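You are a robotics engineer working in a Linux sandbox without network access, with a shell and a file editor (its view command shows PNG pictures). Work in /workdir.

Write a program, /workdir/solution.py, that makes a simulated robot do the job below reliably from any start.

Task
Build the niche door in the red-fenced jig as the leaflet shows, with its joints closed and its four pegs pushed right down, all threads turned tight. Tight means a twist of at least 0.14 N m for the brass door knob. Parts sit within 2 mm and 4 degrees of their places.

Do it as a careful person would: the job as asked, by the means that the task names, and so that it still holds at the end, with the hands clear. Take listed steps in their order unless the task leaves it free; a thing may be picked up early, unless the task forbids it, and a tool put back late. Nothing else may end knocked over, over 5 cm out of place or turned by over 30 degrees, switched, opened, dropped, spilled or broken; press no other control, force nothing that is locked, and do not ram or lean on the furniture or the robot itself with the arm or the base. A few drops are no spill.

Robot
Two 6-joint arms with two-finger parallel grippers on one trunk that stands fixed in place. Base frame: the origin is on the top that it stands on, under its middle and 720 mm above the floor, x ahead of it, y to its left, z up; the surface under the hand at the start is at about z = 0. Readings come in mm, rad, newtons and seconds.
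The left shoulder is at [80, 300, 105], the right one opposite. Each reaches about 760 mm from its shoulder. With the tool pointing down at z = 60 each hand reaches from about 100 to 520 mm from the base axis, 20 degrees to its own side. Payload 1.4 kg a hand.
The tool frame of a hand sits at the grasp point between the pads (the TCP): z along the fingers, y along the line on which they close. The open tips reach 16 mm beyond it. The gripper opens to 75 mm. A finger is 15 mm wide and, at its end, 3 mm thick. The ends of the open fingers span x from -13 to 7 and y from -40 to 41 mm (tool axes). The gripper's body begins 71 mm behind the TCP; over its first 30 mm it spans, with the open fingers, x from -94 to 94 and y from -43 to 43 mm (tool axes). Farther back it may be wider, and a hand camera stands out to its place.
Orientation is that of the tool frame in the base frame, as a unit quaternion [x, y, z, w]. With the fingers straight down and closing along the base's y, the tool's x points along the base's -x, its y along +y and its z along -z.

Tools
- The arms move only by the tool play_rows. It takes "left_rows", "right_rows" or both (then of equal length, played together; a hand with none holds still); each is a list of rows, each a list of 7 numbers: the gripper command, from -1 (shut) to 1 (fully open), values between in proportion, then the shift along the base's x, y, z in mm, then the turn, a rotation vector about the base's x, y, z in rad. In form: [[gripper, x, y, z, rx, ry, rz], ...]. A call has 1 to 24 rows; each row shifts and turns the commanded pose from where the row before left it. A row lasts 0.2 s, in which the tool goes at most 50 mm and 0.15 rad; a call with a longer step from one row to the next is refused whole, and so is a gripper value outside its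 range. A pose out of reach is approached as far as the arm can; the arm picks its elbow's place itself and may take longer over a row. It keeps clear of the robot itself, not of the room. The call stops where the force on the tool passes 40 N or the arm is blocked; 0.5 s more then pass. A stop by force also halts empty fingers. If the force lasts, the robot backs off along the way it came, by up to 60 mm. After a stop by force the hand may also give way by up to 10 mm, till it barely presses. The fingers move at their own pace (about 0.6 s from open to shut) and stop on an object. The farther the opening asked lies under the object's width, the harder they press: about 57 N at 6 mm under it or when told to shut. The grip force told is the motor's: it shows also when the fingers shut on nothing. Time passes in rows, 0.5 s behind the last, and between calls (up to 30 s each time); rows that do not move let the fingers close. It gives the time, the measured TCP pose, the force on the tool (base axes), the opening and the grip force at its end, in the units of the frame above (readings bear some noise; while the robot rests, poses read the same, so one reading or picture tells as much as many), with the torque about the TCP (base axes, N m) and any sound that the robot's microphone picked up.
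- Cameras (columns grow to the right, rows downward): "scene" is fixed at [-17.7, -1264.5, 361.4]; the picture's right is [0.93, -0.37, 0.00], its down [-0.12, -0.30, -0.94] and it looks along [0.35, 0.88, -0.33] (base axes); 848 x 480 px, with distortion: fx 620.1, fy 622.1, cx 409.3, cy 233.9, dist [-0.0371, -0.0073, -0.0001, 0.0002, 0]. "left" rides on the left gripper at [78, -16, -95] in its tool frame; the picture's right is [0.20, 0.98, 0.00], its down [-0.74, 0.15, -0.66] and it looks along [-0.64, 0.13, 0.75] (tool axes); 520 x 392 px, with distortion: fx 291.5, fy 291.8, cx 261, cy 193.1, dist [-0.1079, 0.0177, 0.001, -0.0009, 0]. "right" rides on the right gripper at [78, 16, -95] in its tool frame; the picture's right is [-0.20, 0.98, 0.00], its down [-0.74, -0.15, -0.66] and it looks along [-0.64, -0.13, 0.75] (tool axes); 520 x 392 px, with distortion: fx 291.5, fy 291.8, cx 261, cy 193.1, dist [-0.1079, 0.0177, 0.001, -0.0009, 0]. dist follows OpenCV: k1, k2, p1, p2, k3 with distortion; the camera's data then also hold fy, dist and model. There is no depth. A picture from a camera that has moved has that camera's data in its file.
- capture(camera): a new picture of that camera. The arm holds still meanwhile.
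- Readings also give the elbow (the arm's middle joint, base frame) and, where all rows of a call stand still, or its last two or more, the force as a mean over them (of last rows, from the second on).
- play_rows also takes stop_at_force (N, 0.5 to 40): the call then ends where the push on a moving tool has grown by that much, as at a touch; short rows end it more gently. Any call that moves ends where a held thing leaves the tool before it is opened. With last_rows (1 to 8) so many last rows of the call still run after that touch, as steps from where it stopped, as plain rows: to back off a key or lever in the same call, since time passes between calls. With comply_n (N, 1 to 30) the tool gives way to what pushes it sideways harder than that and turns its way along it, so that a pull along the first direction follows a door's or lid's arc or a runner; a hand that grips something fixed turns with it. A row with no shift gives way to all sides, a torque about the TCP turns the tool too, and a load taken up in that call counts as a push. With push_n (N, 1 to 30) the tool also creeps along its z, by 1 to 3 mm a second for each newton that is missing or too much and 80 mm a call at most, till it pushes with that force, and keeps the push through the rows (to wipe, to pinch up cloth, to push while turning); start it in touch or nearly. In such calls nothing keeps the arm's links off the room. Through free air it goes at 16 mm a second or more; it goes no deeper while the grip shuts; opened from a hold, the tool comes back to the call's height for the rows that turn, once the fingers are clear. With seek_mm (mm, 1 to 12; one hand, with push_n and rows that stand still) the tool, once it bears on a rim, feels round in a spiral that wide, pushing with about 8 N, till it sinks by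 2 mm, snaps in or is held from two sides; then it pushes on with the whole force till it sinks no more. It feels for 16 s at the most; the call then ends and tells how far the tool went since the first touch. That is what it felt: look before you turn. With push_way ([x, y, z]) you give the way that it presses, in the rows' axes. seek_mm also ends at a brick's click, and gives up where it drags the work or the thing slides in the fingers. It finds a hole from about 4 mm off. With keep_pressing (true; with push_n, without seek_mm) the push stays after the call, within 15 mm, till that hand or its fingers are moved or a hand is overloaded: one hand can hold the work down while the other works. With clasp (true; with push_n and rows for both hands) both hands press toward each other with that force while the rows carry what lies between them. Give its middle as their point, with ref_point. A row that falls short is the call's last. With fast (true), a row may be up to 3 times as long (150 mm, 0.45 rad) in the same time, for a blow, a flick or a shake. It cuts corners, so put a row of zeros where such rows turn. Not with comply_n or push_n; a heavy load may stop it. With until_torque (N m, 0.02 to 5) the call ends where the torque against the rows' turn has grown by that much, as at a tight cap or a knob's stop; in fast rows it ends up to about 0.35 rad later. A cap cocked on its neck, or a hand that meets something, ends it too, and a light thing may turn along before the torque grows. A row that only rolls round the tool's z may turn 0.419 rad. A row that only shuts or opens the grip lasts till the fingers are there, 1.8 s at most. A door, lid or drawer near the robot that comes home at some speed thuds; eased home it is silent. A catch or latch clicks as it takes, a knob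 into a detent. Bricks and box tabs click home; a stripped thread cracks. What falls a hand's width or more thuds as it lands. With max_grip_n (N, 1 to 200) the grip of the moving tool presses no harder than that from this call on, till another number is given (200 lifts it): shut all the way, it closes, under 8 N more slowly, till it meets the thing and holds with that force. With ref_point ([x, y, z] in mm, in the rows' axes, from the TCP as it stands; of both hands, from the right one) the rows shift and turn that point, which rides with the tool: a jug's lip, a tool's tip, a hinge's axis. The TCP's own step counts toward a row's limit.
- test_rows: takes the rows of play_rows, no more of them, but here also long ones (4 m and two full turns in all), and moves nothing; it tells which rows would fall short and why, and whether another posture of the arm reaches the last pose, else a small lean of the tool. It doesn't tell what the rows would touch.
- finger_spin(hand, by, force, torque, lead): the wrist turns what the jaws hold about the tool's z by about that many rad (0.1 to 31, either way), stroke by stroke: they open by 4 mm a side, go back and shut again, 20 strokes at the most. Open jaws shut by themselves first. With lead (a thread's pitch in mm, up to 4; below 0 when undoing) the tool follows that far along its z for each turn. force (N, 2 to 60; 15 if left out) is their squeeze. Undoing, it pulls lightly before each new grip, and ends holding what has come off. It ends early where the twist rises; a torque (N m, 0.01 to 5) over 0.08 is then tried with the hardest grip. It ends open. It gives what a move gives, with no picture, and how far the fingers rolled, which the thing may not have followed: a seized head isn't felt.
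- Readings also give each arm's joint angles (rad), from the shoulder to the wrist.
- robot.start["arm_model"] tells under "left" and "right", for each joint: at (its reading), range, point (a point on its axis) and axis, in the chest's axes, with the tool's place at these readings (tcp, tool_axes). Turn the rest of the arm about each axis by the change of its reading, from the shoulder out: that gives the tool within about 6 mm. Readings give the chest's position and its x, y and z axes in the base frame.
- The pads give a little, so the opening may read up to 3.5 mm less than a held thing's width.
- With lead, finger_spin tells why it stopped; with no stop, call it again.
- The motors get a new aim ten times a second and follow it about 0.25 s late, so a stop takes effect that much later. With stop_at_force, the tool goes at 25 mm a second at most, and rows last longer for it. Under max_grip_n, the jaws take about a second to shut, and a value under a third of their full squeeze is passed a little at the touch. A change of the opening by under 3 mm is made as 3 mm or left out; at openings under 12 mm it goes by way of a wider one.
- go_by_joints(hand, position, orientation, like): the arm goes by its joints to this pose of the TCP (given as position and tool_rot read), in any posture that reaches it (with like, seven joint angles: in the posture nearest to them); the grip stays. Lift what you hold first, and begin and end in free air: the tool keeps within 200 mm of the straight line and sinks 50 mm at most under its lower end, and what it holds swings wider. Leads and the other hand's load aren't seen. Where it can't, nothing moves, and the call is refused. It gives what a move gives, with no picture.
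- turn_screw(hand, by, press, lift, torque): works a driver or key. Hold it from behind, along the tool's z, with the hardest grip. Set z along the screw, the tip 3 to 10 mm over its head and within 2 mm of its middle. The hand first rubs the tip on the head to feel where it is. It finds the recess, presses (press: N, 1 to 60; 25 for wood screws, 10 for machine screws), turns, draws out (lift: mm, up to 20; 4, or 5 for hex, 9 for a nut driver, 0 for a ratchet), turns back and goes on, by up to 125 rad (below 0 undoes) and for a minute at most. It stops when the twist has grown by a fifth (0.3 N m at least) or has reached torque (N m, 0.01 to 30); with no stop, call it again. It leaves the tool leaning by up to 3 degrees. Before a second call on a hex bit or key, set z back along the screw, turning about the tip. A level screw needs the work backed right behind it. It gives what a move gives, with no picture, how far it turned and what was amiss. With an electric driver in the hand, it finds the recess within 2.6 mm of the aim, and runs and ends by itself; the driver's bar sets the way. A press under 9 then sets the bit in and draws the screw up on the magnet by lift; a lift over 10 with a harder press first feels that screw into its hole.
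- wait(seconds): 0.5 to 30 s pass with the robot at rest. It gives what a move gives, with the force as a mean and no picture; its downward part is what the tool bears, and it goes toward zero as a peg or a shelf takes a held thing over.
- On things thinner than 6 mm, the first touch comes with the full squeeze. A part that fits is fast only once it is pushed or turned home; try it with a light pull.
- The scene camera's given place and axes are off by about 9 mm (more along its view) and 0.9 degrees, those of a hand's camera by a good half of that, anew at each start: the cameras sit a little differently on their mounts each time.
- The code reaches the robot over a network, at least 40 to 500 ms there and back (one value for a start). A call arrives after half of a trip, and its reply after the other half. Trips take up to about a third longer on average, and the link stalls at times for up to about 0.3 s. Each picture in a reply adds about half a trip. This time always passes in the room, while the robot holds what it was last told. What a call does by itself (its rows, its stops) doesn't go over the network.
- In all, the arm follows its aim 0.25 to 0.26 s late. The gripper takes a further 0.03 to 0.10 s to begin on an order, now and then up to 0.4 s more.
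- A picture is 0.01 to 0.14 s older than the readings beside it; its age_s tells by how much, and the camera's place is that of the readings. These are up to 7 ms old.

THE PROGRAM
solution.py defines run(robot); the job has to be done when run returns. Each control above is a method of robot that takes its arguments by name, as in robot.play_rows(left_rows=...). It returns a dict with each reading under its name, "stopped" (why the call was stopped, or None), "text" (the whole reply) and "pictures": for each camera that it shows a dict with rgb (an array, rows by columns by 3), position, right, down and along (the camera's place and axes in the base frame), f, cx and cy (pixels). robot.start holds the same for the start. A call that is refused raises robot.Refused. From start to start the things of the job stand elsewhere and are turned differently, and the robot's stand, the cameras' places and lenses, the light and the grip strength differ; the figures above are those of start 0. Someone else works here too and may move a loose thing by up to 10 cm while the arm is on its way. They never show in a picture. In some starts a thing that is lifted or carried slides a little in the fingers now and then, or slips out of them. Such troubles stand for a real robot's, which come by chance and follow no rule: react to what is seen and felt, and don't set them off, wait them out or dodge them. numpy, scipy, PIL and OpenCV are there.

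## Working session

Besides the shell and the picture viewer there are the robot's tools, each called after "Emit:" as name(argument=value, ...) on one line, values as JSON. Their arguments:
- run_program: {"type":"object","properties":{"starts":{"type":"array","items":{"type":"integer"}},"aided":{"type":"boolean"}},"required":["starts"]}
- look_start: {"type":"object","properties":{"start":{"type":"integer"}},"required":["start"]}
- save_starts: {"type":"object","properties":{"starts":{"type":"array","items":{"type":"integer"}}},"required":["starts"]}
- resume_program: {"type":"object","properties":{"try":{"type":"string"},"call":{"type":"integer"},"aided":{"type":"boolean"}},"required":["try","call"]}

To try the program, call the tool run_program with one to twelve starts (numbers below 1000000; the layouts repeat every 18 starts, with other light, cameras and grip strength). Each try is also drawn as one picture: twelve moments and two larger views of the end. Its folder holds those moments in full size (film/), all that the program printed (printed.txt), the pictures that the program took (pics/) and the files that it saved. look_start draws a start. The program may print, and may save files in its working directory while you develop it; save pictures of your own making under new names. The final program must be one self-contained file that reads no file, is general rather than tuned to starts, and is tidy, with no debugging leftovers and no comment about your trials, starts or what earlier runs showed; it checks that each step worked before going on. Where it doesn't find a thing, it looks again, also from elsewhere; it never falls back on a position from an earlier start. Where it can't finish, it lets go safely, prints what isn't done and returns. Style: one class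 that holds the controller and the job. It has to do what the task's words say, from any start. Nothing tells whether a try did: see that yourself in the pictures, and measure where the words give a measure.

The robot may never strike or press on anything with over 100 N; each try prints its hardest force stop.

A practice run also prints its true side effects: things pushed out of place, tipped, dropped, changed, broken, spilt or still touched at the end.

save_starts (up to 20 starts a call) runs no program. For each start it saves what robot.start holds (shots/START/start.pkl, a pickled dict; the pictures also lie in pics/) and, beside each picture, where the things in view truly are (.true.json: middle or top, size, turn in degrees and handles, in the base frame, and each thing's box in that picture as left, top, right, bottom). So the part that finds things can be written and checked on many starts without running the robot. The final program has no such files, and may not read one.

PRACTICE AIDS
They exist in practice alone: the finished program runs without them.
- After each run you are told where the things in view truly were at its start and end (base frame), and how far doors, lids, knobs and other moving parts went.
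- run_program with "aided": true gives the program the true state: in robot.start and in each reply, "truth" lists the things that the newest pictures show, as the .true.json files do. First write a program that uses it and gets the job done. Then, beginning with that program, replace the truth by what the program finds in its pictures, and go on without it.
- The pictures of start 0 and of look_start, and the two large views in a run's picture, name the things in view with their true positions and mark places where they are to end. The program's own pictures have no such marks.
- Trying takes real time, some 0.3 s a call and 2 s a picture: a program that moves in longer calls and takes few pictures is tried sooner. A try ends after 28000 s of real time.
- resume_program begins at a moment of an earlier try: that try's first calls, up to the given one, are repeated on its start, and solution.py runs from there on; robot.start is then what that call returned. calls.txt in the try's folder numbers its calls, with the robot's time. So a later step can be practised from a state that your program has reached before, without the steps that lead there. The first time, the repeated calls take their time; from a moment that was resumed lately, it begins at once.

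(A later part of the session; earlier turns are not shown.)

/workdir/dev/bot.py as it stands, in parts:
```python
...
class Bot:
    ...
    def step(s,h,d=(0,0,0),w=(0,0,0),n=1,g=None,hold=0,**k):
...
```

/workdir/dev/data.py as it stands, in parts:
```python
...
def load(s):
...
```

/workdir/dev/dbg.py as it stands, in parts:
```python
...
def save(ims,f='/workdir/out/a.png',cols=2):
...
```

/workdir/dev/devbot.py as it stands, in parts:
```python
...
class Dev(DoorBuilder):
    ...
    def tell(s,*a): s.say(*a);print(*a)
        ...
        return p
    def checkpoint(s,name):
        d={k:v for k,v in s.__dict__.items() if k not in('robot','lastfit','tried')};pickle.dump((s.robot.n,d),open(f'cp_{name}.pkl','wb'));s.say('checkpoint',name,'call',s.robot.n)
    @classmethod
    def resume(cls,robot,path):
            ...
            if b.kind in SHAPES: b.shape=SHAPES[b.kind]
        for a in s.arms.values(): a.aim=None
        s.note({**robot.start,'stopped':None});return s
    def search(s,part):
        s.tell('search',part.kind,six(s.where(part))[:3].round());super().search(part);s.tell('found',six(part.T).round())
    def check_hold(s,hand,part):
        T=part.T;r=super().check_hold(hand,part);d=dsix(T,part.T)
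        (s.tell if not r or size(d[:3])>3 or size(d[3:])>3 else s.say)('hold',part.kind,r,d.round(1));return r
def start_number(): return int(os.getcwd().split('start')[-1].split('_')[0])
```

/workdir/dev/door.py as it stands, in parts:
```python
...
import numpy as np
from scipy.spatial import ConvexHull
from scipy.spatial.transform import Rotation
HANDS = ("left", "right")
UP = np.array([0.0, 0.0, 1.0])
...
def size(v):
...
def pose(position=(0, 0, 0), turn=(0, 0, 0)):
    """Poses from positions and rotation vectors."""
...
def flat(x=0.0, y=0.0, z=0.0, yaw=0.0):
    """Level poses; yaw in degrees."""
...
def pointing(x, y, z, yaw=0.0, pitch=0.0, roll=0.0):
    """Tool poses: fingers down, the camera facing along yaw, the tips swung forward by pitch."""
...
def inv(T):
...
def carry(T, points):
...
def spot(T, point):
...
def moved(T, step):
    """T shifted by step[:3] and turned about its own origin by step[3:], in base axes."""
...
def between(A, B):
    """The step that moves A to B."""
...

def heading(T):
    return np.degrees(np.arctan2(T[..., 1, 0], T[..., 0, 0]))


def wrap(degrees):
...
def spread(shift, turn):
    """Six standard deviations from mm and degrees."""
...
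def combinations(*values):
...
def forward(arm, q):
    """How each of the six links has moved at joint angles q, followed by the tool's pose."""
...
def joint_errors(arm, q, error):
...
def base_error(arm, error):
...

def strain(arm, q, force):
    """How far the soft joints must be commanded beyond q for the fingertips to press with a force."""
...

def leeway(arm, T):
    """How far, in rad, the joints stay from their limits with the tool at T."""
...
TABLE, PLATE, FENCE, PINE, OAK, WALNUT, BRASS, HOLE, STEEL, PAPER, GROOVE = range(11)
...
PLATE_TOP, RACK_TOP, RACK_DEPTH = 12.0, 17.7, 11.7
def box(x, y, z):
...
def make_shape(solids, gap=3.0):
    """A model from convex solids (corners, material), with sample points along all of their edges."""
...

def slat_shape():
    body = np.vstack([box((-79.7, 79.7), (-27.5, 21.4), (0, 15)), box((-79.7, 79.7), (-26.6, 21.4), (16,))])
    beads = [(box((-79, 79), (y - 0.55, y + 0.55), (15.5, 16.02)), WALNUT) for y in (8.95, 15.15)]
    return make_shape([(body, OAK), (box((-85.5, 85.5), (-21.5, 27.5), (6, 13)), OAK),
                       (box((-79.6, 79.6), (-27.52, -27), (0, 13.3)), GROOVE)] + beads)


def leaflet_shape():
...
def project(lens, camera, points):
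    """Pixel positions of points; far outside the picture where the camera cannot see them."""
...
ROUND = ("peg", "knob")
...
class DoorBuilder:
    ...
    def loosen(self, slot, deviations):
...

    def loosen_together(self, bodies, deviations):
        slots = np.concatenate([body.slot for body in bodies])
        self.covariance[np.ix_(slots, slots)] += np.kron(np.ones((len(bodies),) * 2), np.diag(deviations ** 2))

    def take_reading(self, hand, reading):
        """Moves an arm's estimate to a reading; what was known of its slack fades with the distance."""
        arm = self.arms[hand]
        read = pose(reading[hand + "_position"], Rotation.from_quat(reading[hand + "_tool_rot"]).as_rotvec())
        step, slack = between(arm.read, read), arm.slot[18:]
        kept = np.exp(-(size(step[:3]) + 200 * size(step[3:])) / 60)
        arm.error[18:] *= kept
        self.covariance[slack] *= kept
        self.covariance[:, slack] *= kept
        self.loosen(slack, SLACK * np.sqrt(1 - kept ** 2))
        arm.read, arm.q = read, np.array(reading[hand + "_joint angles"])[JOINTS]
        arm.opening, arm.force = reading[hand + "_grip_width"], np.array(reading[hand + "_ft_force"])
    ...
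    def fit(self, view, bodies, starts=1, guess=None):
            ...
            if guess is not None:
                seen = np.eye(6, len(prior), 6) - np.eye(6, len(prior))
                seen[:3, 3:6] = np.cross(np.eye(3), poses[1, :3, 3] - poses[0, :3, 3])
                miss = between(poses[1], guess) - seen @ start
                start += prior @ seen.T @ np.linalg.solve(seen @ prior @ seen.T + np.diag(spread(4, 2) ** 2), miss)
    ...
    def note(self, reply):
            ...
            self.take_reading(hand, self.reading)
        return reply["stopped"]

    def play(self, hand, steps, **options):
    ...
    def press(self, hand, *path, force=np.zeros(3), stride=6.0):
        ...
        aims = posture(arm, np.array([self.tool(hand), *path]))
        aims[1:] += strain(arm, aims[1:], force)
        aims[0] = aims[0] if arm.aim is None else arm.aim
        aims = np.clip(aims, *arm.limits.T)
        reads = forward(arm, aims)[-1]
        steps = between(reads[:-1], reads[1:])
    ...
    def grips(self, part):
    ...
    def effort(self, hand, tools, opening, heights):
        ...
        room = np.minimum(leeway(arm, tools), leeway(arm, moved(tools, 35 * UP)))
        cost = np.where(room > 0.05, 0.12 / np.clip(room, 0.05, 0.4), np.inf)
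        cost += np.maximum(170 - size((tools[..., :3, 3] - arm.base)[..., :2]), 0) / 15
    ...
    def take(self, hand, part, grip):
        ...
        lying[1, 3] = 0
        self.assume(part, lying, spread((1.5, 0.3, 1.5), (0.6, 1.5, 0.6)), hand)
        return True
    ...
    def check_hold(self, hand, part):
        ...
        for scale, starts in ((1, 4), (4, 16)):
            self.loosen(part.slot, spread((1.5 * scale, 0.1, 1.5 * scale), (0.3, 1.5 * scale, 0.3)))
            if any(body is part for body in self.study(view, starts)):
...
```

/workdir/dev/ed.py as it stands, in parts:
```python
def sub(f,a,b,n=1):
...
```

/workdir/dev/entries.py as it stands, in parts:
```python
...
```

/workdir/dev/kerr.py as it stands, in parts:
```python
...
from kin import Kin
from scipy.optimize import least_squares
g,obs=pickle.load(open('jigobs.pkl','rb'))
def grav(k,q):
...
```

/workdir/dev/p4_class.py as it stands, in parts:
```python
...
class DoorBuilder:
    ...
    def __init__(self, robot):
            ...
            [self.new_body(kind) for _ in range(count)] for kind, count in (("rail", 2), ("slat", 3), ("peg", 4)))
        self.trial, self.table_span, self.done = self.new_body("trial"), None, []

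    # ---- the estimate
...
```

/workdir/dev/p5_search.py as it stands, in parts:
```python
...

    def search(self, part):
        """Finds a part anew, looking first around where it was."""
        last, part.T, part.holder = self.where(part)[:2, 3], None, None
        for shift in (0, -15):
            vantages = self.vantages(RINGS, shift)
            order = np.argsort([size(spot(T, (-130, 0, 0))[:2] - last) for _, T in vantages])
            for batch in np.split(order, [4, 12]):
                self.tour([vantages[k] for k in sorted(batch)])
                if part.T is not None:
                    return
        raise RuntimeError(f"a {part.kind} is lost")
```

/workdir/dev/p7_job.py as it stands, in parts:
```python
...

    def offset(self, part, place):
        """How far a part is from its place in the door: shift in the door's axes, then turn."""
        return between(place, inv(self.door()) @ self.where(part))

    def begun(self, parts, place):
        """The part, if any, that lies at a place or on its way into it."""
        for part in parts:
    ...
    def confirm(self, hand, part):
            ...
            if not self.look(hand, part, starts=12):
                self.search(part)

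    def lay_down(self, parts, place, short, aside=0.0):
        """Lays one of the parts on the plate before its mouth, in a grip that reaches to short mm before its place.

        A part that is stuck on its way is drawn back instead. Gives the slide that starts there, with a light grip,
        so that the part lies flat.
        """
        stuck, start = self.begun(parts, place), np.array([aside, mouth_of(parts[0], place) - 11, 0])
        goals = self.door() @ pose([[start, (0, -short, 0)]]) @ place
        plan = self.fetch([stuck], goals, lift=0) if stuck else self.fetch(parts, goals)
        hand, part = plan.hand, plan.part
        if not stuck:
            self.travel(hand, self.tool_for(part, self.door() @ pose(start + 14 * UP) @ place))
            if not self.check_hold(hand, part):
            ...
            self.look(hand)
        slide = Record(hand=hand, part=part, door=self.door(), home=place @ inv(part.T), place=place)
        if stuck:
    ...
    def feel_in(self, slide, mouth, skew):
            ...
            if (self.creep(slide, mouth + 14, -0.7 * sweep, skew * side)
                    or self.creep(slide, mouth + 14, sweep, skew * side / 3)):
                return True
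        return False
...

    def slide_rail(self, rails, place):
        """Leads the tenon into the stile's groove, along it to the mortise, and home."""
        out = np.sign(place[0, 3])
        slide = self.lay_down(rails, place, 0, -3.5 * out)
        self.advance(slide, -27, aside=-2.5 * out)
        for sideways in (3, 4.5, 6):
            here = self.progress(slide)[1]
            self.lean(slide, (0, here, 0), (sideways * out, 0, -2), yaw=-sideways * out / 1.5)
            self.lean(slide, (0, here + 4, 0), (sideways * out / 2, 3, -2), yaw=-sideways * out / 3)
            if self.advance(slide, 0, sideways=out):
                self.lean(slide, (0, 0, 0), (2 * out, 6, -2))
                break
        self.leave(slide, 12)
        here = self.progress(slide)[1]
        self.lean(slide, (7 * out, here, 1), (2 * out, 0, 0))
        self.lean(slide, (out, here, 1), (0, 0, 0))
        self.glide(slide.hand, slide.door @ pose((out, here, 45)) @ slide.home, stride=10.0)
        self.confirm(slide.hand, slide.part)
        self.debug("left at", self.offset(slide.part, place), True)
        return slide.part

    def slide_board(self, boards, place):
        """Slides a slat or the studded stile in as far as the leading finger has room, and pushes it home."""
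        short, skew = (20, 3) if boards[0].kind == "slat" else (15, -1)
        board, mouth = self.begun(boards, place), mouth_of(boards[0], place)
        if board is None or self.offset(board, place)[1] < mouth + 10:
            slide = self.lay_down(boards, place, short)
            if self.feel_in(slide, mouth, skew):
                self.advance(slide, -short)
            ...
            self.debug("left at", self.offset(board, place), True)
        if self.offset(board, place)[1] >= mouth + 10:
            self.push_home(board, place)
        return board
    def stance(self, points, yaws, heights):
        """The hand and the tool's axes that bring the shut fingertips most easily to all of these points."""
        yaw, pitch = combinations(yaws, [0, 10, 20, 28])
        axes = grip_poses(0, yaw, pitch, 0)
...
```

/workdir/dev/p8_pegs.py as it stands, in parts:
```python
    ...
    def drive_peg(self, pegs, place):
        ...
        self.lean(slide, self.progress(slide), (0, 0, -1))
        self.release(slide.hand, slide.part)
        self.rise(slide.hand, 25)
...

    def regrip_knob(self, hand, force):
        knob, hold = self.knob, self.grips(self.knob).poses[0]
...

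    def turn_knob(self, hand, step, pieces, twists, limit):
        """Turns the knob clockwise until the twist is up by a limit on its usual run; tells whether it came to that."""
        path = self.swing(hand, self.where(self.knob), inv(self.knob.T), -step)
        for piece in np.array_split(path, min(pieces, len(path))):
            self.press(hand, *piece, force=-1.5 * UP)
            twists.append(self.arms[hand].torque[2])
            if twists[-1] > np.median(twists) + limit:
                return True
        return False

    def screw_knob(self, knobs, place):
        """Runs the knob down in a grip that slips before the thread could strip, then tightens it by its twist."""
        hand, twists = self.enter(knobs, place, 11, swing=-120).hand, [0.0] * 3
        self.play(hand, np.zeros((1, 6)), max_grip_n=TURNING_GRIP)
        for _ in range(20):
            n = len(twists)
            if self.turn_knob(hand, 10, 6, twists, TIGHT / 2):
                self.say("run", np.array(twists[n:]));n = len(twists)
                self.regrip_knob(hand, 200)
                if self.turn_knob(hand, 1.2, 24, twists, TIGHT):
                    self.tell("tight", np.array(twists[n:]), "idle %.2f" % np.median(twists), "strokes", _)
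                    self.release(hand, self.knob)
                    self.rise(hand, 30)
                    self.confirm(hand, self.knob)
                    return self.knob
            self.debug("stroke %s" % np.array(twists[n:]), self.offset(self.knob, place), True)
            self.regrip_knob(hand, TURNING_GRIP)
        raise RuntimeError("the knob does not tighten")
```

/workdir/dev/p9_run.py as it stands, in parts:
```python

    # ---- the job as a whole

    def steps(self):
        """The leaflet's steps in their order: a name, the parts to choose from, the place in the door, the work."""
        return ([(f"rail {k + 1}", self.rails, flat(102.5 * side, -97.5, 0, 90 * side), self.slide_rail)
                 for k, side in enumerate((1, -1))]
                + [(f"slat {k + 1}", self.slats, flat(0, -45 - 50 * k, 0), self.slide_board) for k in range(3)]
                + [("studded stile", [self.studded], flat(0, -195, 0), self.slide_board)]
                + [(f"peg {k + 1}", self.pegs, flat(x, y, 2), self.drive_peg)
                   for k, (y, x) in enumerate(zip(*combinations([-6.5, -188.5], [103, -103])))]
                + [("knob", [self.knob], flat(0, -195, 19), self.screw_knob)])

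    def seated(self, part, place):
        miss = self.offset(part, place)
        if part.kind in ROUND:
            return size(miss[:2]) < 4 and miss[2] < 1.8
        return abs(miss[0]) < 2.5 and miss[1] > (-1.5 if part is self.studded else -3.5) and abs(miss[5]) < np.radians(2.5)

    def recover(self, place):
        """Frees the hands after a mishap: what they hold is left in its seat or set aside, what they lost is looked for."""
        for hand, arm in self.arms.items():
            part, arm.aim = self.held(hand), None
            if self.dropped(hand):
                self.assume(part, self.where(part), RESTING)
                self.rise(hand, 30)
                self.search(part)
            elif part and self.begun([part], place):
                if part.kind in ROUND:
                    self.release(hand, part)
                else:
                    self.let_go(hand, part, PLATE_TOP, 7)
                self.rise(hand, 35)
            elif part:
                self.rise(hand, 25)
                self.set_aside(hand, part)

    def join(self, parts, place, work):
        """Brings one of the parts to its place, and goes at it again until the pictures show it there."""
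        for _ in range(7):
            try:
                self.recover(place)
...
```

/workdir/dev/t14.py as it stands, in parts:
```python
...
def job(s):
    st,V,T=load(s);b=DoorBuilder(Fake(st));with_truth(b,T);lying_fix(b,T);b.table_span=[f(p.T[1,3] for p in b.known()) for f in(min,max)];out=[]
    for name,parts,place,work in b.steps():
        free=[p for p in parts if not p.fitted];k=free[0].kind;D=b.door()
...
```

View /workdir/out/a.png

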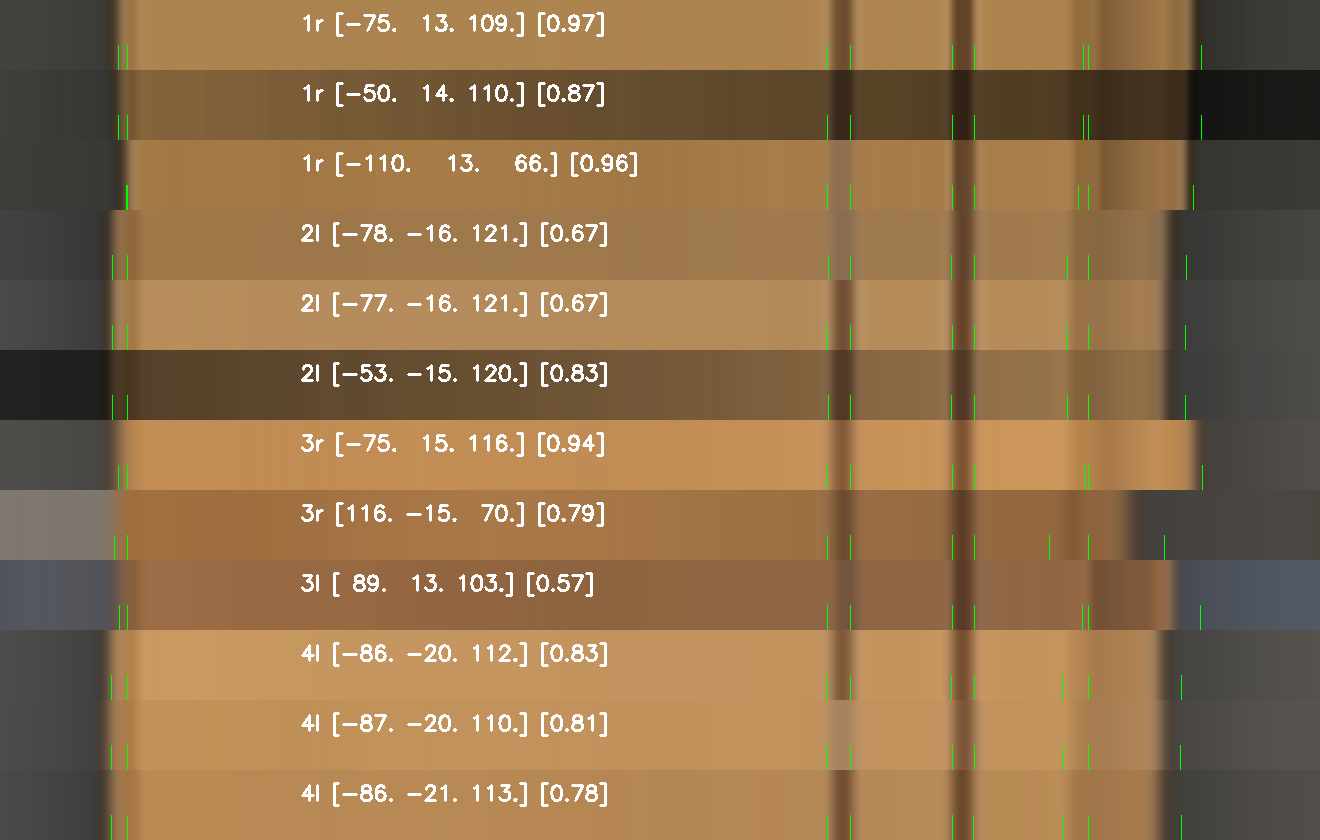

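```bash
cd /workdir/dev; cat > t17.py <<'EOF'
"""closest views of a point on a kind of part: t17.py KIND x y z"""
from t9 import *
import glob
kind=sys.argv[1];P=np.array([float(a) for a in sys.argv[2:5]]);c=[]
for f in glob.glob('/workdir/runs/02[2-9]_*/f*.pkl'):
    poses,kinds,shares,free,rest=pickle.load(open(f,'rb'))
    if kind not in kinds: continue
    try: h,l,r=pickle.load(open(f.replace('/f','/v'),'rb'))
    except Exception: continue
    for k,T in zip(kinds,poses[1:]):
        if k!=kind: continue
        for s in(1,-1):
            p=spot(T,P*[s,1,1]);uv=project(l,poses[0],p);cam=spot(inv(T),poses[0][:3,3])*[s,1,1]
            if 45<uv[0]<475 and 30<uv[1]<350 and free[int(uv[1])-12:int(uv[1])+12,int(uv[0])-12:int(uv[0])+12].all() and eval(os.environ.get('C','True')): c.append((size(p-poses[0][:3,3]),f,uv,cam,l))
c.sort(key=lambda a:a[0]);ims=[];seen=[]
for d,f,uv,cam,l in c:
    if any(size(cam-o)<25 for o in seen): continue
    seen.append(cam);R=int(291*24/d);x,y=uv.astype(int);im=np.pad(l['rgb'],((R,R),(R,R),(0,0)))[y:y+2*R,x:x+2*R]
    im=cv2.resize(np.clip((im/255.)**.7*255,0,255).astype(np.uint8),(440,440),interpolation=cv2.INTER_CUBIC)[::-1,::-1].copy();cv2.putText(im,f'{f[14:17]}/{f[23]}/{f[-7:-4]} {cam.round()}',(5,20),0,.6,(255,255,0),2);ims.append(im)
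    if len(ims)==6: break
save(ims,cols=3)
EOF
export OMP_NUM_THREADS=1; C="cam[0]>85 or cam[1]>40" python t17.py slat 82 22 12
```

```text
(no output)
```

View /workdir/out/a.png

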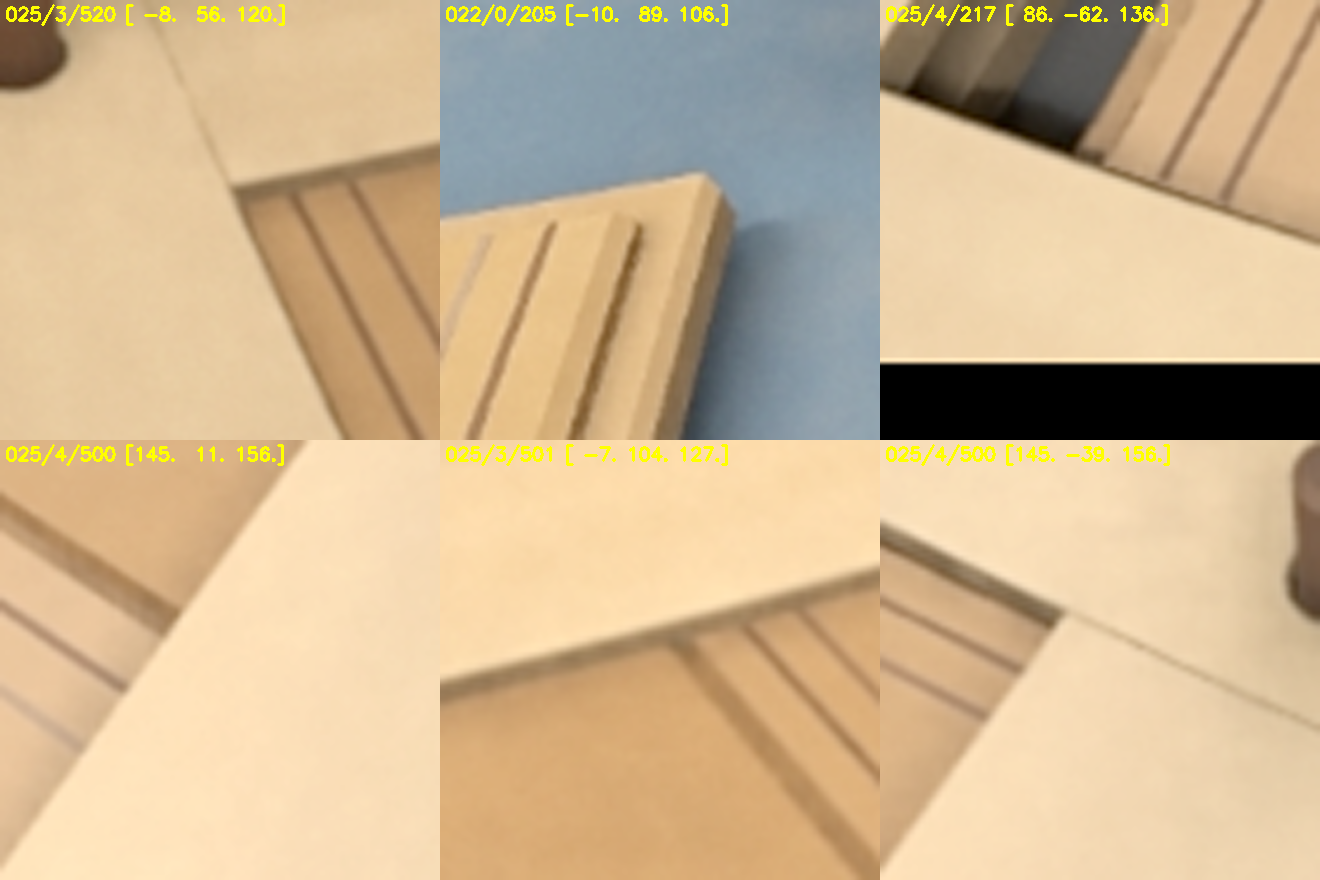

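```bash
cd /workdir/dev; cat > /tmp/e.py <<'EOF'
import sys;sys.path.insert(0,'/workdir/dev')
from ed import *
redef('p2_shapes.py','slat_shape','''
def slat_shape():
    body = np.vstack([box((-79.7, 79.7), (-27.5, 22.1), (0, 14.5)), box((-79.7, 79.7), (-26, 20.6), (16,))])
    tongue = np.vstack([box((-85.5, 85.5), (-21.5, 25.4), (6, 13)), box((-85.5, 85.5), (27.4,), (8, 11))])
    beads = [(box((-79, 79), (y - 0.55, y + 0.55), (15.5, 16.02)), WALNUT) for y in (9.0, 15.15)]
    return make_shape([(body, OAK), (tongue, OAK), (box((-79.6, 79.6), (-27.52, -27), (0, 13.3)), GROOVE)] + beads)
''')
sub('p1_geometry.py','from scipy.spatial import ConvexHull','from scipy.optimize import least_squares\nfrom scipy.spatial import ConvexHull')
sub('p1_geometry.py','def strain(','''def within_limits(arm, q, T):
    """The posture q for a tool pose T, or else the nearest that the joints allow: the tool tilts rather than shifts."""
    low, high = arm.limits.T + [[0.03], [-0.03]]
    if ((low < q) & (q < high)).all():
        return q
    wanted = inv(base_error(arm, arm.error)) @ moved(T, -arm.error[18:])
    return least_squares(lambda q: between(forward(arm, q + joint_errors(arm, q, arm.error))[-1], wanted) / spread(1, 3),
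                         np.clip(q, low + 0.01, high - 0.01), bounds=(low, high), max_nfev=20).x


def strain(''')
sub('p4_class.py','''        aims[1:] += strain(arm, aims[1:], force)
        aims[0] = aims[0] if arm.aim is None else arm.aim
        aims = np.clip(aims, *arm.limits.T)
''','''        aims[1:] = [within_limits(arm, q, T) for q, T in zip(aims[1:], path)]
        aims[1:] += strain(arm, aims[1:], force)
        aims[0] = aims[0] if arm.aim is None else arm.aim
''')
sub('p4_class.py','''        return reply["stopped"]
''','''        return reply["stopped"] or ("out of reach" if "out of reach" in reply.get("text", "") else None)
''')
redef('p4_class.py','loosen_together','''
    def loosen_together(self, bodies, deviations):
        """Allows for bodies having shifted and turned as one."""
        centre = np.mean([body.T[:3, 3] for body in bodies], axis=0)
        slots = np.concatenate([body.slot for body in bodies])
        links = np.vstack([rigid_link(body.T[:3, 3] - centre) for body in bodies]) * deviations
        self.covariance[np.ix_(slots, slots)] += links @ links.T

    def attach(self, body, T, base, deviations):
        """Assumes a body at T that shares the uncertainty of the base that it sits in."""
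        link, body.T, body.holder = rigid_link(T[:3, 3] - base.T[:3, 3]), T, None
        self.covariance[body.slot] = link @ self.covariance[base.slot]
        self.covariance[:, body.slot] = self.covariance[:, base.slot] @ link.T
        self.loosen(body.slot, deviations)
''')
sub('p1_geometry.py','def heading(','''def rigid_link(lever):
    """How a small step of a body moves a frame that is fixed to it at the end of a lever."""
    link = np.eye(6)
    link[:3, 3:] = np.cross(lever, np.eye(3))
    return link


def heading(''')
sub('p4_class.py','''                seen = np.eye(6, len(prior), 6) - np.eye(6, len(prior))
                seen[:3, 3:6] = np.cross(np.eye(3), poses[1, :3, 3] - poses[0, :3, 3])
''','''                seen = np.eye(6, len(prior), 6)
                seen[:, :6] = -rigid_link(poses[1, :3, 3] - poses[0, :3, 3])
''')
sub('p6_handling.py','0.12 / np.clip(room, 0.05, 0.4)','0.2 / np.clip(room, 0.05, 0.4) - 0.2')
sub('p6_handling.py','spread((1.5, 0.3, 1.5), (0.6, 1.5, 0.6))','spread((1.5, 0.3, 1.5), (0.6 if part.kind in ROUND else 0.2, 1.5, 0.4))')
sub('p6_handling.py','(0.3, 1.5 * scale, 0.3)','(0.1, 1.5 * scale, 0.1)')
EOF
python /tmp/e.py; ./build.sh; python - <<'EOF'
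from door import *
l=np.array([3.,5,7]);w=np.array([.01,.02,-.03])
print(rigid_link(l)@np.r_[0,0,0,w],np.cross(w,l))
print(np.cross(np.eye(3),l)@w)
EOF
```

```text
[ 0.29 -0.16 -0.01  0.01  0.02 -0.03] [ 0.29 -0.16 -0.01]
[-0.29  0.16  0.01]
```

```bash
cd /workdir/dev; cat > /tmp/e.py <<'EOF'
import sys;sys.path.insert(0,'/workdir/dev')
from ed import *
f='p7_job.py'
redef(f,'door','''
    def stile_at(self, place):
        """The stile that a place is reckoned from: a peg or the knob goes by the one that it sits in."""
        return self.studded if place[2, 3] > 0 and place[1, 3] < -100 else self.grooved

    def door(self, place=np.eye(4)):
        """The door's frame as seen from a place: on the plate under the grooved stile's middle, with the jig's axes."""
        stile = self.stile_at(place)
        return stile.T @ inv(STILE_PLACES[stile.kind])
''')
redef(f,'offset','''
    def offset(self, part, place):
        """How far a part is from its place: shift in the door's axes, then turn."""
        door = self.jig.T @ flat(z=PLATE_TOP) if part is self.grooved else self.door(place)
        return between(place, inv(door) @ self.where(part))
''')
redef(f,'review','''
    def unsettle(self, part, mm):
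        """Allows for the door's parts, and one that is being added, having been shifted by about so many mm."""
        touched = [body for body in self.known()
                   if (body.fitted or body is part or body is self.grooved) and not body.holder]
        self.loosen_together(touched, spread((0.5, 1.5 * mm, 0), (0, 0, 0.2)))
        for body in touched:
            self.loosen(body.slot, spread(0.15, 0) if body.kind in ROUND else spread((0.5, mm, 0), (0, 0, 0.4)))
        return touched

    def review(self, hand, part):
        """Looks at the door after it was touched; tells whether the part shows."""
        self.unsettle(part, 1)
        return self.look(hand, part, starts=4)
''')
sub(f,'''                self.search(part)

    def lay_down''','''                self.search(part)

    def inspect(self, part):
        """Looks at the whole door from above, and for whatever does not show where it should be."""
        unseen = self.unsettle(part, 3)
        for hand, T in self.viewpoints(spot(self.door(), (0, -100, 19)), 280):
            seen = self.study(self.look_from(hand, T), starts=8)
            unseen = [body for body in unseen if not any(body is other for other in seen)]
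            if not unseen:
                return
        for body in unseen:
            self.search(body)

    def lay_down''')
redef(f,'slide_rail','''
    def slide_rail(self, rails, place):
        """Leads the tenon into the stile's groove, along it to the mortise, and home."""
        rail, out = self.begun(rails, place), np.sign(place[0, 3])
        if rail is None or self.offset(rail, place)[1] < -21:
            slide = self.lay_down(rails, place, 0, -3.5 * out)
            self.advance(slide, -27, aside=-2.5 * out)
            for sideways in (3, 4.5, 6):
                here = self.progress(slide)[1]
                self.lean(slide, (0, here, 0), (sideways * out, 0, -2), yaw=-sideways * out / 1.5)
                self.lean(slide, (0, here + 4, 0), (sideways * out / 2, 3, -2), yaw=-sideways * out / 3)
                self.advance(slide, 0, sideways=out)
                if self.progress(slide)[1] > -18:
                    self.lean(slide, (0, 0, 0), (2 * out, 5, -2))
                    break
            self.leave(slide, 12)
            # The inner finger nudges the rail against the fence, which leaves the most room for the slats.
            rail, here = slide.part, self.progress(slide)[1]
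            self.lean(slide, (0, here, 3), (0, 0, 0))
            self.lean(slide, (7 * out, here, 3), (2 * out, 0, 0))
            self.lean(slide, (out, here, 3), (0, 0, 0))
            self.glide(slide.hand, slide.door @ pose((out, here, 45)) @ slide.home, stride=10.0)
            self.confirm(slide.hand, rail)
            self.debug("left at", self.offset(rail, place), True)
        if self.begun([rail], place) and -21 <= self.offset(rail, place)[1] < -1.5:
            self.push_home(rail, place)
        return rail
''')
sub(f,'''        if self.offset(board, place)[1] >= mouth + 10:
''','''        if self.begun([board], place) and self.offset(board, place)[1] >= mouth + 10:
''')
sub(f,'''                    or self.creep(slide, mouth + 14, sweep, skew * side / 3)):
''','''                    or self.creep(slide, mouth + 14, sweep, skew * side / 3) or self.progress(slide)[1] > mouth + 10):
''')
sub(f,'[0, 10, 20, 28])','[0, 10, 20, 28, 35])')
redef(f,'push_home','''
    def push_home(self, part, place, aside=0.0):
        """Pushes a part toward the back fence with the shut fingertips, harder as long as it is short of its place."""
        door, gap = self.door(), self.offset(part, place)[1]
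        tip = np.array([place[0, 3] + aside, carry(place, part.shape.points)[:, 1].min() - 3.5, 3])
        hand, axes = self.stance(carry(door, [tip + [0, gap - 8, 0], tip - [0, 4, 0]]),
                                 heading(door) + np.array([0, 180]), self.heights(part))
        slide = Record(hand=hand, part=part, door=door, home=inv(door) @ pose(spot(door, tip)) @ axes)
        self.take_turn(hand)
        self.arms[hand].grip = SHUT
        self.travel(hand, door @ pose((0, gap - 9, 18)) @ slide.home)
        self.look(hand)
        self.settle(hand, door @ pose((0, gap - 9, 0)) @ slide.home, within=1.5)
        for force in (1.5, 4, 10, 17, 25):
            while True:
                before = self.progress(slide)[1]
                self.lean(slide, (0, min(before + 16, 0), 0), (0, force, 0))
                if not before + 3 < self.progress(slide)[1] < -3:
                    break
            if force >= 10 and self.progress(slide)[1] > 0:
                break
        reached = min(self.progress(slide)[1], 0)
        self.lean(slide, (0, reached - 6, 0), (0, 0, 0))
        self.glide(hand, door @ pose((0, reached - 8, 50)) @ slide.home)
        self.assume(part, door @ pose((0, reached, 0)) @ place, spread((1, 3, 0.1), (0.05, 0.05, 1)))
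        slack = self.offset(self.grooved, STILE_PLACES[self.grooved.kind])[1]
        for body in self.unsettle(part, abs(slack) / 3):
            body.T = moved(body.T, -slack * door[:3, 1])
        self.confirm(hand, part)
        self.debug("pushed to", self.offset(part, place), True)
''')
sub('p4_class.py','LYING = ','STILE_PLACES = {"grooved stile": flat(yaw=180), "studded stile": flat(0, -195)}\nLYING = ')

f='p5_search.py'
redef(f,'tour','''
    def viewpoints(self, point, distance):
        """A few easy tool poses from which a hand camera sees a point from different sides, clear of the fingers."""
        yaw, pitch = combinations(np.arange(0, 360, 30), [0, 10, 20, 30, 40])
        tools = pointing(*point, yaw, pitch) @ pose(distance * np.array([0.37, 0, -0.93]) - [78, 0, -94])
        heights = np.maximum(self.heights(margin=20), 40) + 15
        costs = np.array([self.effort(hand, tools, 0, heights) + pitch / 25
                          + size(tools[:, :3, 3] - self.tool(hand)[:3, 3]) / 400 for hand in HANDS])
        for _ in range(3):
            hand, choice = np.unravel_index(costs.argmin(), costs.shape)
            if np.isfinite(costs[hand, choice]):
                yield HANDS[hand], tools[choice]
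            costs[:, np.abs(wrap(yaw - yaw[choice])) < 50] = np.inf

    def look_from(self, hand, T):
        self.take_turn(hand)
        self.arms[hand].grip = SHUT
        self.travel(hand, T)
        return self.capture(hand)

    def tour(self, vantages):
        self.examine([self.look_from(hand, T) for hand, T in vantages])
''')
redef(f,'search','''
    def search(self, part):
        """Finds a part anew, looking first around where it was; a part that shows nowhere is taken to be there still."""
        last = self.where(part)
        rounds = [list(self.viewpoints(last[:3, 3] * [1, 1, 0], 300))]
        for shift in (0, -15):
            vantages = self.vantages(RINGS, shift)
            order = np.argsort([size(spot(T, (-130, 0, 0))[:2] - last[:2, 3]) for _, T in vantages])
            rounds += [[vantages[k] for k in sorted(batch)] for batch in np.split(order, [4, 12])]
        part.T = part.holder = None
        try:
            for vantages in rounds[:2 if part.fitted else None]:
                self.tour(vantages)
                if part.T is not None:
                    return
        finally:
            if part.T is None:
                self.assume(part, last, RESTING)
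''')

f='p8_pegs.py'
s=open(f).read().replace('self.door() @','self.door(place) @').replace('inv(self.door())','inv(self.door(place))').replace('door=self.door()','door=self.door(place)');open(f,'w').write(s)
redef(f,'release','''
    def release(self, hand, part, place):
        """Lets go of a round part that sits in its hole or on the stud."""
        self.press(hand, self.tool(hand))
        T = inv(self.door(place)) @ self.where(part)
        T = self.door(place) @ flat(*place[:2, 3], T[2, 3], heading(T))
        self.attach(part, T, self.stile_at(place), spread((0.3, 0.3, 1.2), 0.05))
        self.set_opening(hand, WIDTHS[part.kind] + 14)
''')
sub(f,'self.release(slide.hand, slide.part)','self.release(slide.hand, slide.part, place)')
redef(f,'swing','''
    def swing(self, hand, hold, step, room):
        """Tool poses that turn a grip in steps about the knob's axis, while the joints keep some room."""
        T = self.where(self.knob)
        tools = flat(*T[:3, 3], heading(T) + step * np.arange(25)) @ hold
        return tools[:1 + np.argmin(np.r_[leeway(self.arms[hand], tools[1:]) > room, False])]
''')
redef(f,'regrip_knob','''
    def regrip_knob(self, hand, place, force):
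        knob, hold = self.knob, self.grips(self.knob).poses[0]
        self.release(hand, knob, place)
        back = self.swing(hand, hold, 10, 0.15)
        self.glide(hand, *back)
        knob.T = back[-1] @ inv(hold)
        if not self.review(hand, knob):
            raise RuntimeError("the knob does not show on its stud")
        self.settle(hand, knob.T @ hold)
        lying = inv(self.tool(hand)) @ knob.T
        self.set_opening(hand, 0, max_grip_n=force)
        lying[1, 3] = 0
        self.assume(knob, lying, spread(0.5, 0.3), hand)
''')
redef(f,'turn_knob','''
    def turn_knob(self, hand, step, pieces, twists, limit):
        """Turns the knob clockwise until the twist is up by a limit on its usual run; tells whether it came to that."""
        path = self.swing(hand, inv(self.knob.T), -step, 0.1)
        for piece in np.array_split(path, min(pieces, len(path))):
            self.press(hand, *piece, force=-1.5 * UP)
            twists.append(self.arms[hand].torque[2])
            if twists[-1] > min(np.median(twists), 0.15) + limit:
                return True
        return False
''')
redef(f,'screw_knob','''
    def screw_knob(self, knobs, place):
        """Runs the knob down in a grip that slips before the thread could strip, then tightens it by its twist."""
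        hand, twists = self.enter(knobs, place, 11, swing=-120).hand, [0.0] * 3
        self.play(hand, np.zeros((1, 6)), max_grip_n=TURNING_GRIP)
        for _ in range(20):
            if self.turn_knob(hand, 10, 6, twists, TIGHT / 2):
                self.regrip_knob(hand, place, 200)
                if self.turn_knob(hand, 1.2, 25, twists, TIGHT):
                    self.tell("tight", np.array(twists[-6:]), "idle %.2f" % np.median(twists), "strokes", _)
                    self.release(hand, self.knob, place)
                    self.rise(hand, 30)
                    self.confirm(hand, self.knob)
                    return self.knob
            self.debug("stroke %s" % np.array(twists[-6:]), self.offset(self.knob, place), True)
            self.regrip_knob(hand, place, TURNING_GRIP)
        raise RuntimeError("the knob does not tighten")
''')
open('p9_run.py','w').write('''
    # ---- the job as a whole

    def leaflet_steps(self):
        """The steps in their order, each with the parts to choose from, the place in the door and the work."""
        steps = [(f"rail {k + 1}", self.rails, flat(102.5 * side, -97.5, 0, 90 * side), self.slide_rail)
                 for k, side in enumerate((1, -1))]
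        steps += [(f"slat {k + 1}", self.slats, flat(0, -45 - 50 * k), self.slide_board) for k in range(3)]
        steps += [("studded stile", [self.studded], STILE_PLACES["studded stile"], self.slide_board)]
        steps += [(f"peg {k + 1}", self.pegs, flat(x, y, 2), self.drive_peg)
                  for k, (y, x) in enumerate(zip(*combinations([-6.5, -188.5], [103, -103])))]
        steps += [("knob", [self.knob], flat(0, -195, 19), self.screw_knob),
                  ("door against the back fence", [self.grooved], STILE_PLACES["grooved stile"], self.square_up)]
        return [Record(name=name, parts=parts, place=place, work=work, part=None, tries=0)
                for name, parts, place, work in steps]

    def square_up(self, *_):
        """Pushes the door back into the jig, in which the knob's twist has shifted it."""
        self.push_home(self.studded, STILE_PLACES["studded stile"], aside=40)
        return self.grooved

    def seated(self, part, place):
        miss = self.offset(part, place)
        if part.kind in ROUND:
            return size(miss[:2]) < 4 and miss[2] < 1.8
        gap = 1.5 if part.kind in STILE_PLACES else 3.5
        return abs(miss[0]) < 2.5 and -gap < miss[1] < 4 and abs(miss[2]) < 3 and abs(miss[5]) < np.radians(2.5)

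    def come_apart(self, step):
        """Whether a finished step has to be done again. A slat that is short is pushed home by the next board."""
        short = step.part.kind == "rail" and not self.studded.fitted and self.offset(step.part, step.place)[1] < -4
        return short or self.begun([step.part], step.place) is None

    def recover(self, place):
        """Frees the hands after a mishap: what they hold is left in its seat or set aside, what they lost is looked for."""
        for hand, arm in self.arms.items():
            part, arm.aim, lost = self.held(hand), None, self.dropped(hand)
            if lost:
                self.assume(part, self.where(part), RESTING)
            elif part and self.begun([part], place) is None:
                self.rise(hand, 25)
                self.set_aside(hand, part)
            elif part and part.kind in ROUND:
                self.release(hand, part, place)
            elif part:
                self.let_go(hand, part, PLATE_TOP, 7)
            if self.tool(hand)[2, 3] < 85:
                self.rise(hand, 95 - self.tool(hand)[2, 3])
            if lost:
                self.search(part)

    def attempt(self, step):
        """Does a step, and marks what the pictures then show to be done and undone."""
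        self.recover(step.place)
        part = step.work([part for part in step.parts if not part.fitted], step.place)
        self.inspect(part)
        self.debug(part.kind, self.offset(part, step.place), self.seated(part, step.place))
        for other in self.steps:
            if other.part and self.come_apart(other):
                self.debug("apart " + other.name, self.offset(other.part, other.place))
                other.part.fitted, other.part = False, None
        if self.seated(part, step.place):
            step.part, part.fitted = part, True

    def build(self):
        while step := next((step for step in self.steps if step.part is None), None):
            if step.tries == 8:
                raise RuntimeError(f"the step '{step.name}' keeps failing")
            self.checkpoint(step)
            step.tries += 1
            try:
                self.attempt(step)
            except self.troubles as trouble:
                self.tell(f"Trying again: {trouble}.")

    def withdraw(self):
        """Puts down whatever is still held and gets both hands clear of the work."""
        place = next((step.place for step in self.steps if step.part is None), np.eye(4))
        for action, argument in [(self.recover, place)] + [(self.park, hand) for hand in HANDS]:
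            try:
                action(argument)
            except self.troubles as trouble:
                print(f"While withdrawing: {trouble}.")

    def run(self):
        try:
            self.survey()
            self.build()
        except self.troubles as trouble:
            print(f"Giving up: {trouble}.")
        self.withdraw()
        undone = [step.name for step in self.steps if step.part is None]
        print("Not done: " + ", ".join(undone) + "." if undone else "The door is built.")


def run(robot):
    DoorBuilder(robot).run()
''')
sub('p4_class.py','''        self.trial, self.table_span, self.done = self.new_body("trial"), None, []
''','''        self.trial, self.table_span, self.steps = self.new_body("trial"), None, self.leaflet_steps()
        self.troubles = (RuntimeError, robot.Refused)
''')
f='devbot.py'
sub(f,'''    def checkpoint(s,name):
        d={k:v for k,v in s.__dict__.items() if k not in('robot','lastfit','tried')};''','''    def checkpoint(s,step):
        name=step.name.replace(' ','').replace('dooragainstthebackfence','end')+('_%d'%step.tries if step.tries else '')
        d={k:v for k,v in s.__dict__.items() if k not in('robot','lastfit','tried','steps','troubles')};d['state']=[(t.part,t.tries) for t in s.steps];''')
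sub(f,'''        for a in s.arms.values(): a.aim=None
''','''        for a in s.arms.values(): a.aim=None
        s.troubles=(RuntimeError,robot.Refused);s.steps=s.leaflet_steps()
        if 'state' in d:
            for t,(p,k) in zip(s.steps,d['state']): t.part,t.tries=p,k
        else:
            s.grooved.fitted=False
            for t in s.steps:
                if t.name in d['done']: t.part=min([p for p in t.parts if p.fitted],key=lambda p:size(s.offset(p,t.place)[:2]))
        s.survey=lambda:None
''')
sub(f,"'steps','troubles')","'steps','troubles','survey')")
EOF
python /tmp/e.py; ./build.sh; grep -n "class Fake" -A8 data.py; sed -i 's/for name,parts,place,work in b.steps():/for name,parts,place,work in [(t.name,t.parts,t.place,t.work) for t in b.steps[:-1]]:/' t14.py
cat > wrapper.py <<'EOF'
import sys
sys.path.insert(0,'/workdir/dev')
from devbot import *
def run(robot):
    b=Dev(robot)
    try: b.run()
    except Exception: b.tell(traceback.format_exc()[-600:])
EOF
cat > resume.sh <<'EOF'
#!/bin/sh
# resume.sh RUNDIR NAME
sed "s#Dev(robot)#Dev.resume(robot,'/workdir/runs/$1/cp_$2.pkl')#" /workdir/dev/wrapper.py > /workdir/solution.py; grep "checkpoint $2 " /workdir/runs/$1/log.txt
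EOF
chmod +x resume.sh
```

```text
8:class Fake:
9-    def __init__(s,st): s.start=st
10-def offline(s,cls=DoorBuilder):
11-    st,V,T=load(s);b=cls(Fake(st))
12-    for h in HANDS: b.calibrate_mount(h,st['pictures'][h])
13-    return b,[b.make_view(h,l,r) for h,l,r in V],T
14-def with_truth(b,T):
15-    for t in T:
16-        p=next(p for p in b.bodies if p.T is None and p.kind.split()[0] in t['name'])
```

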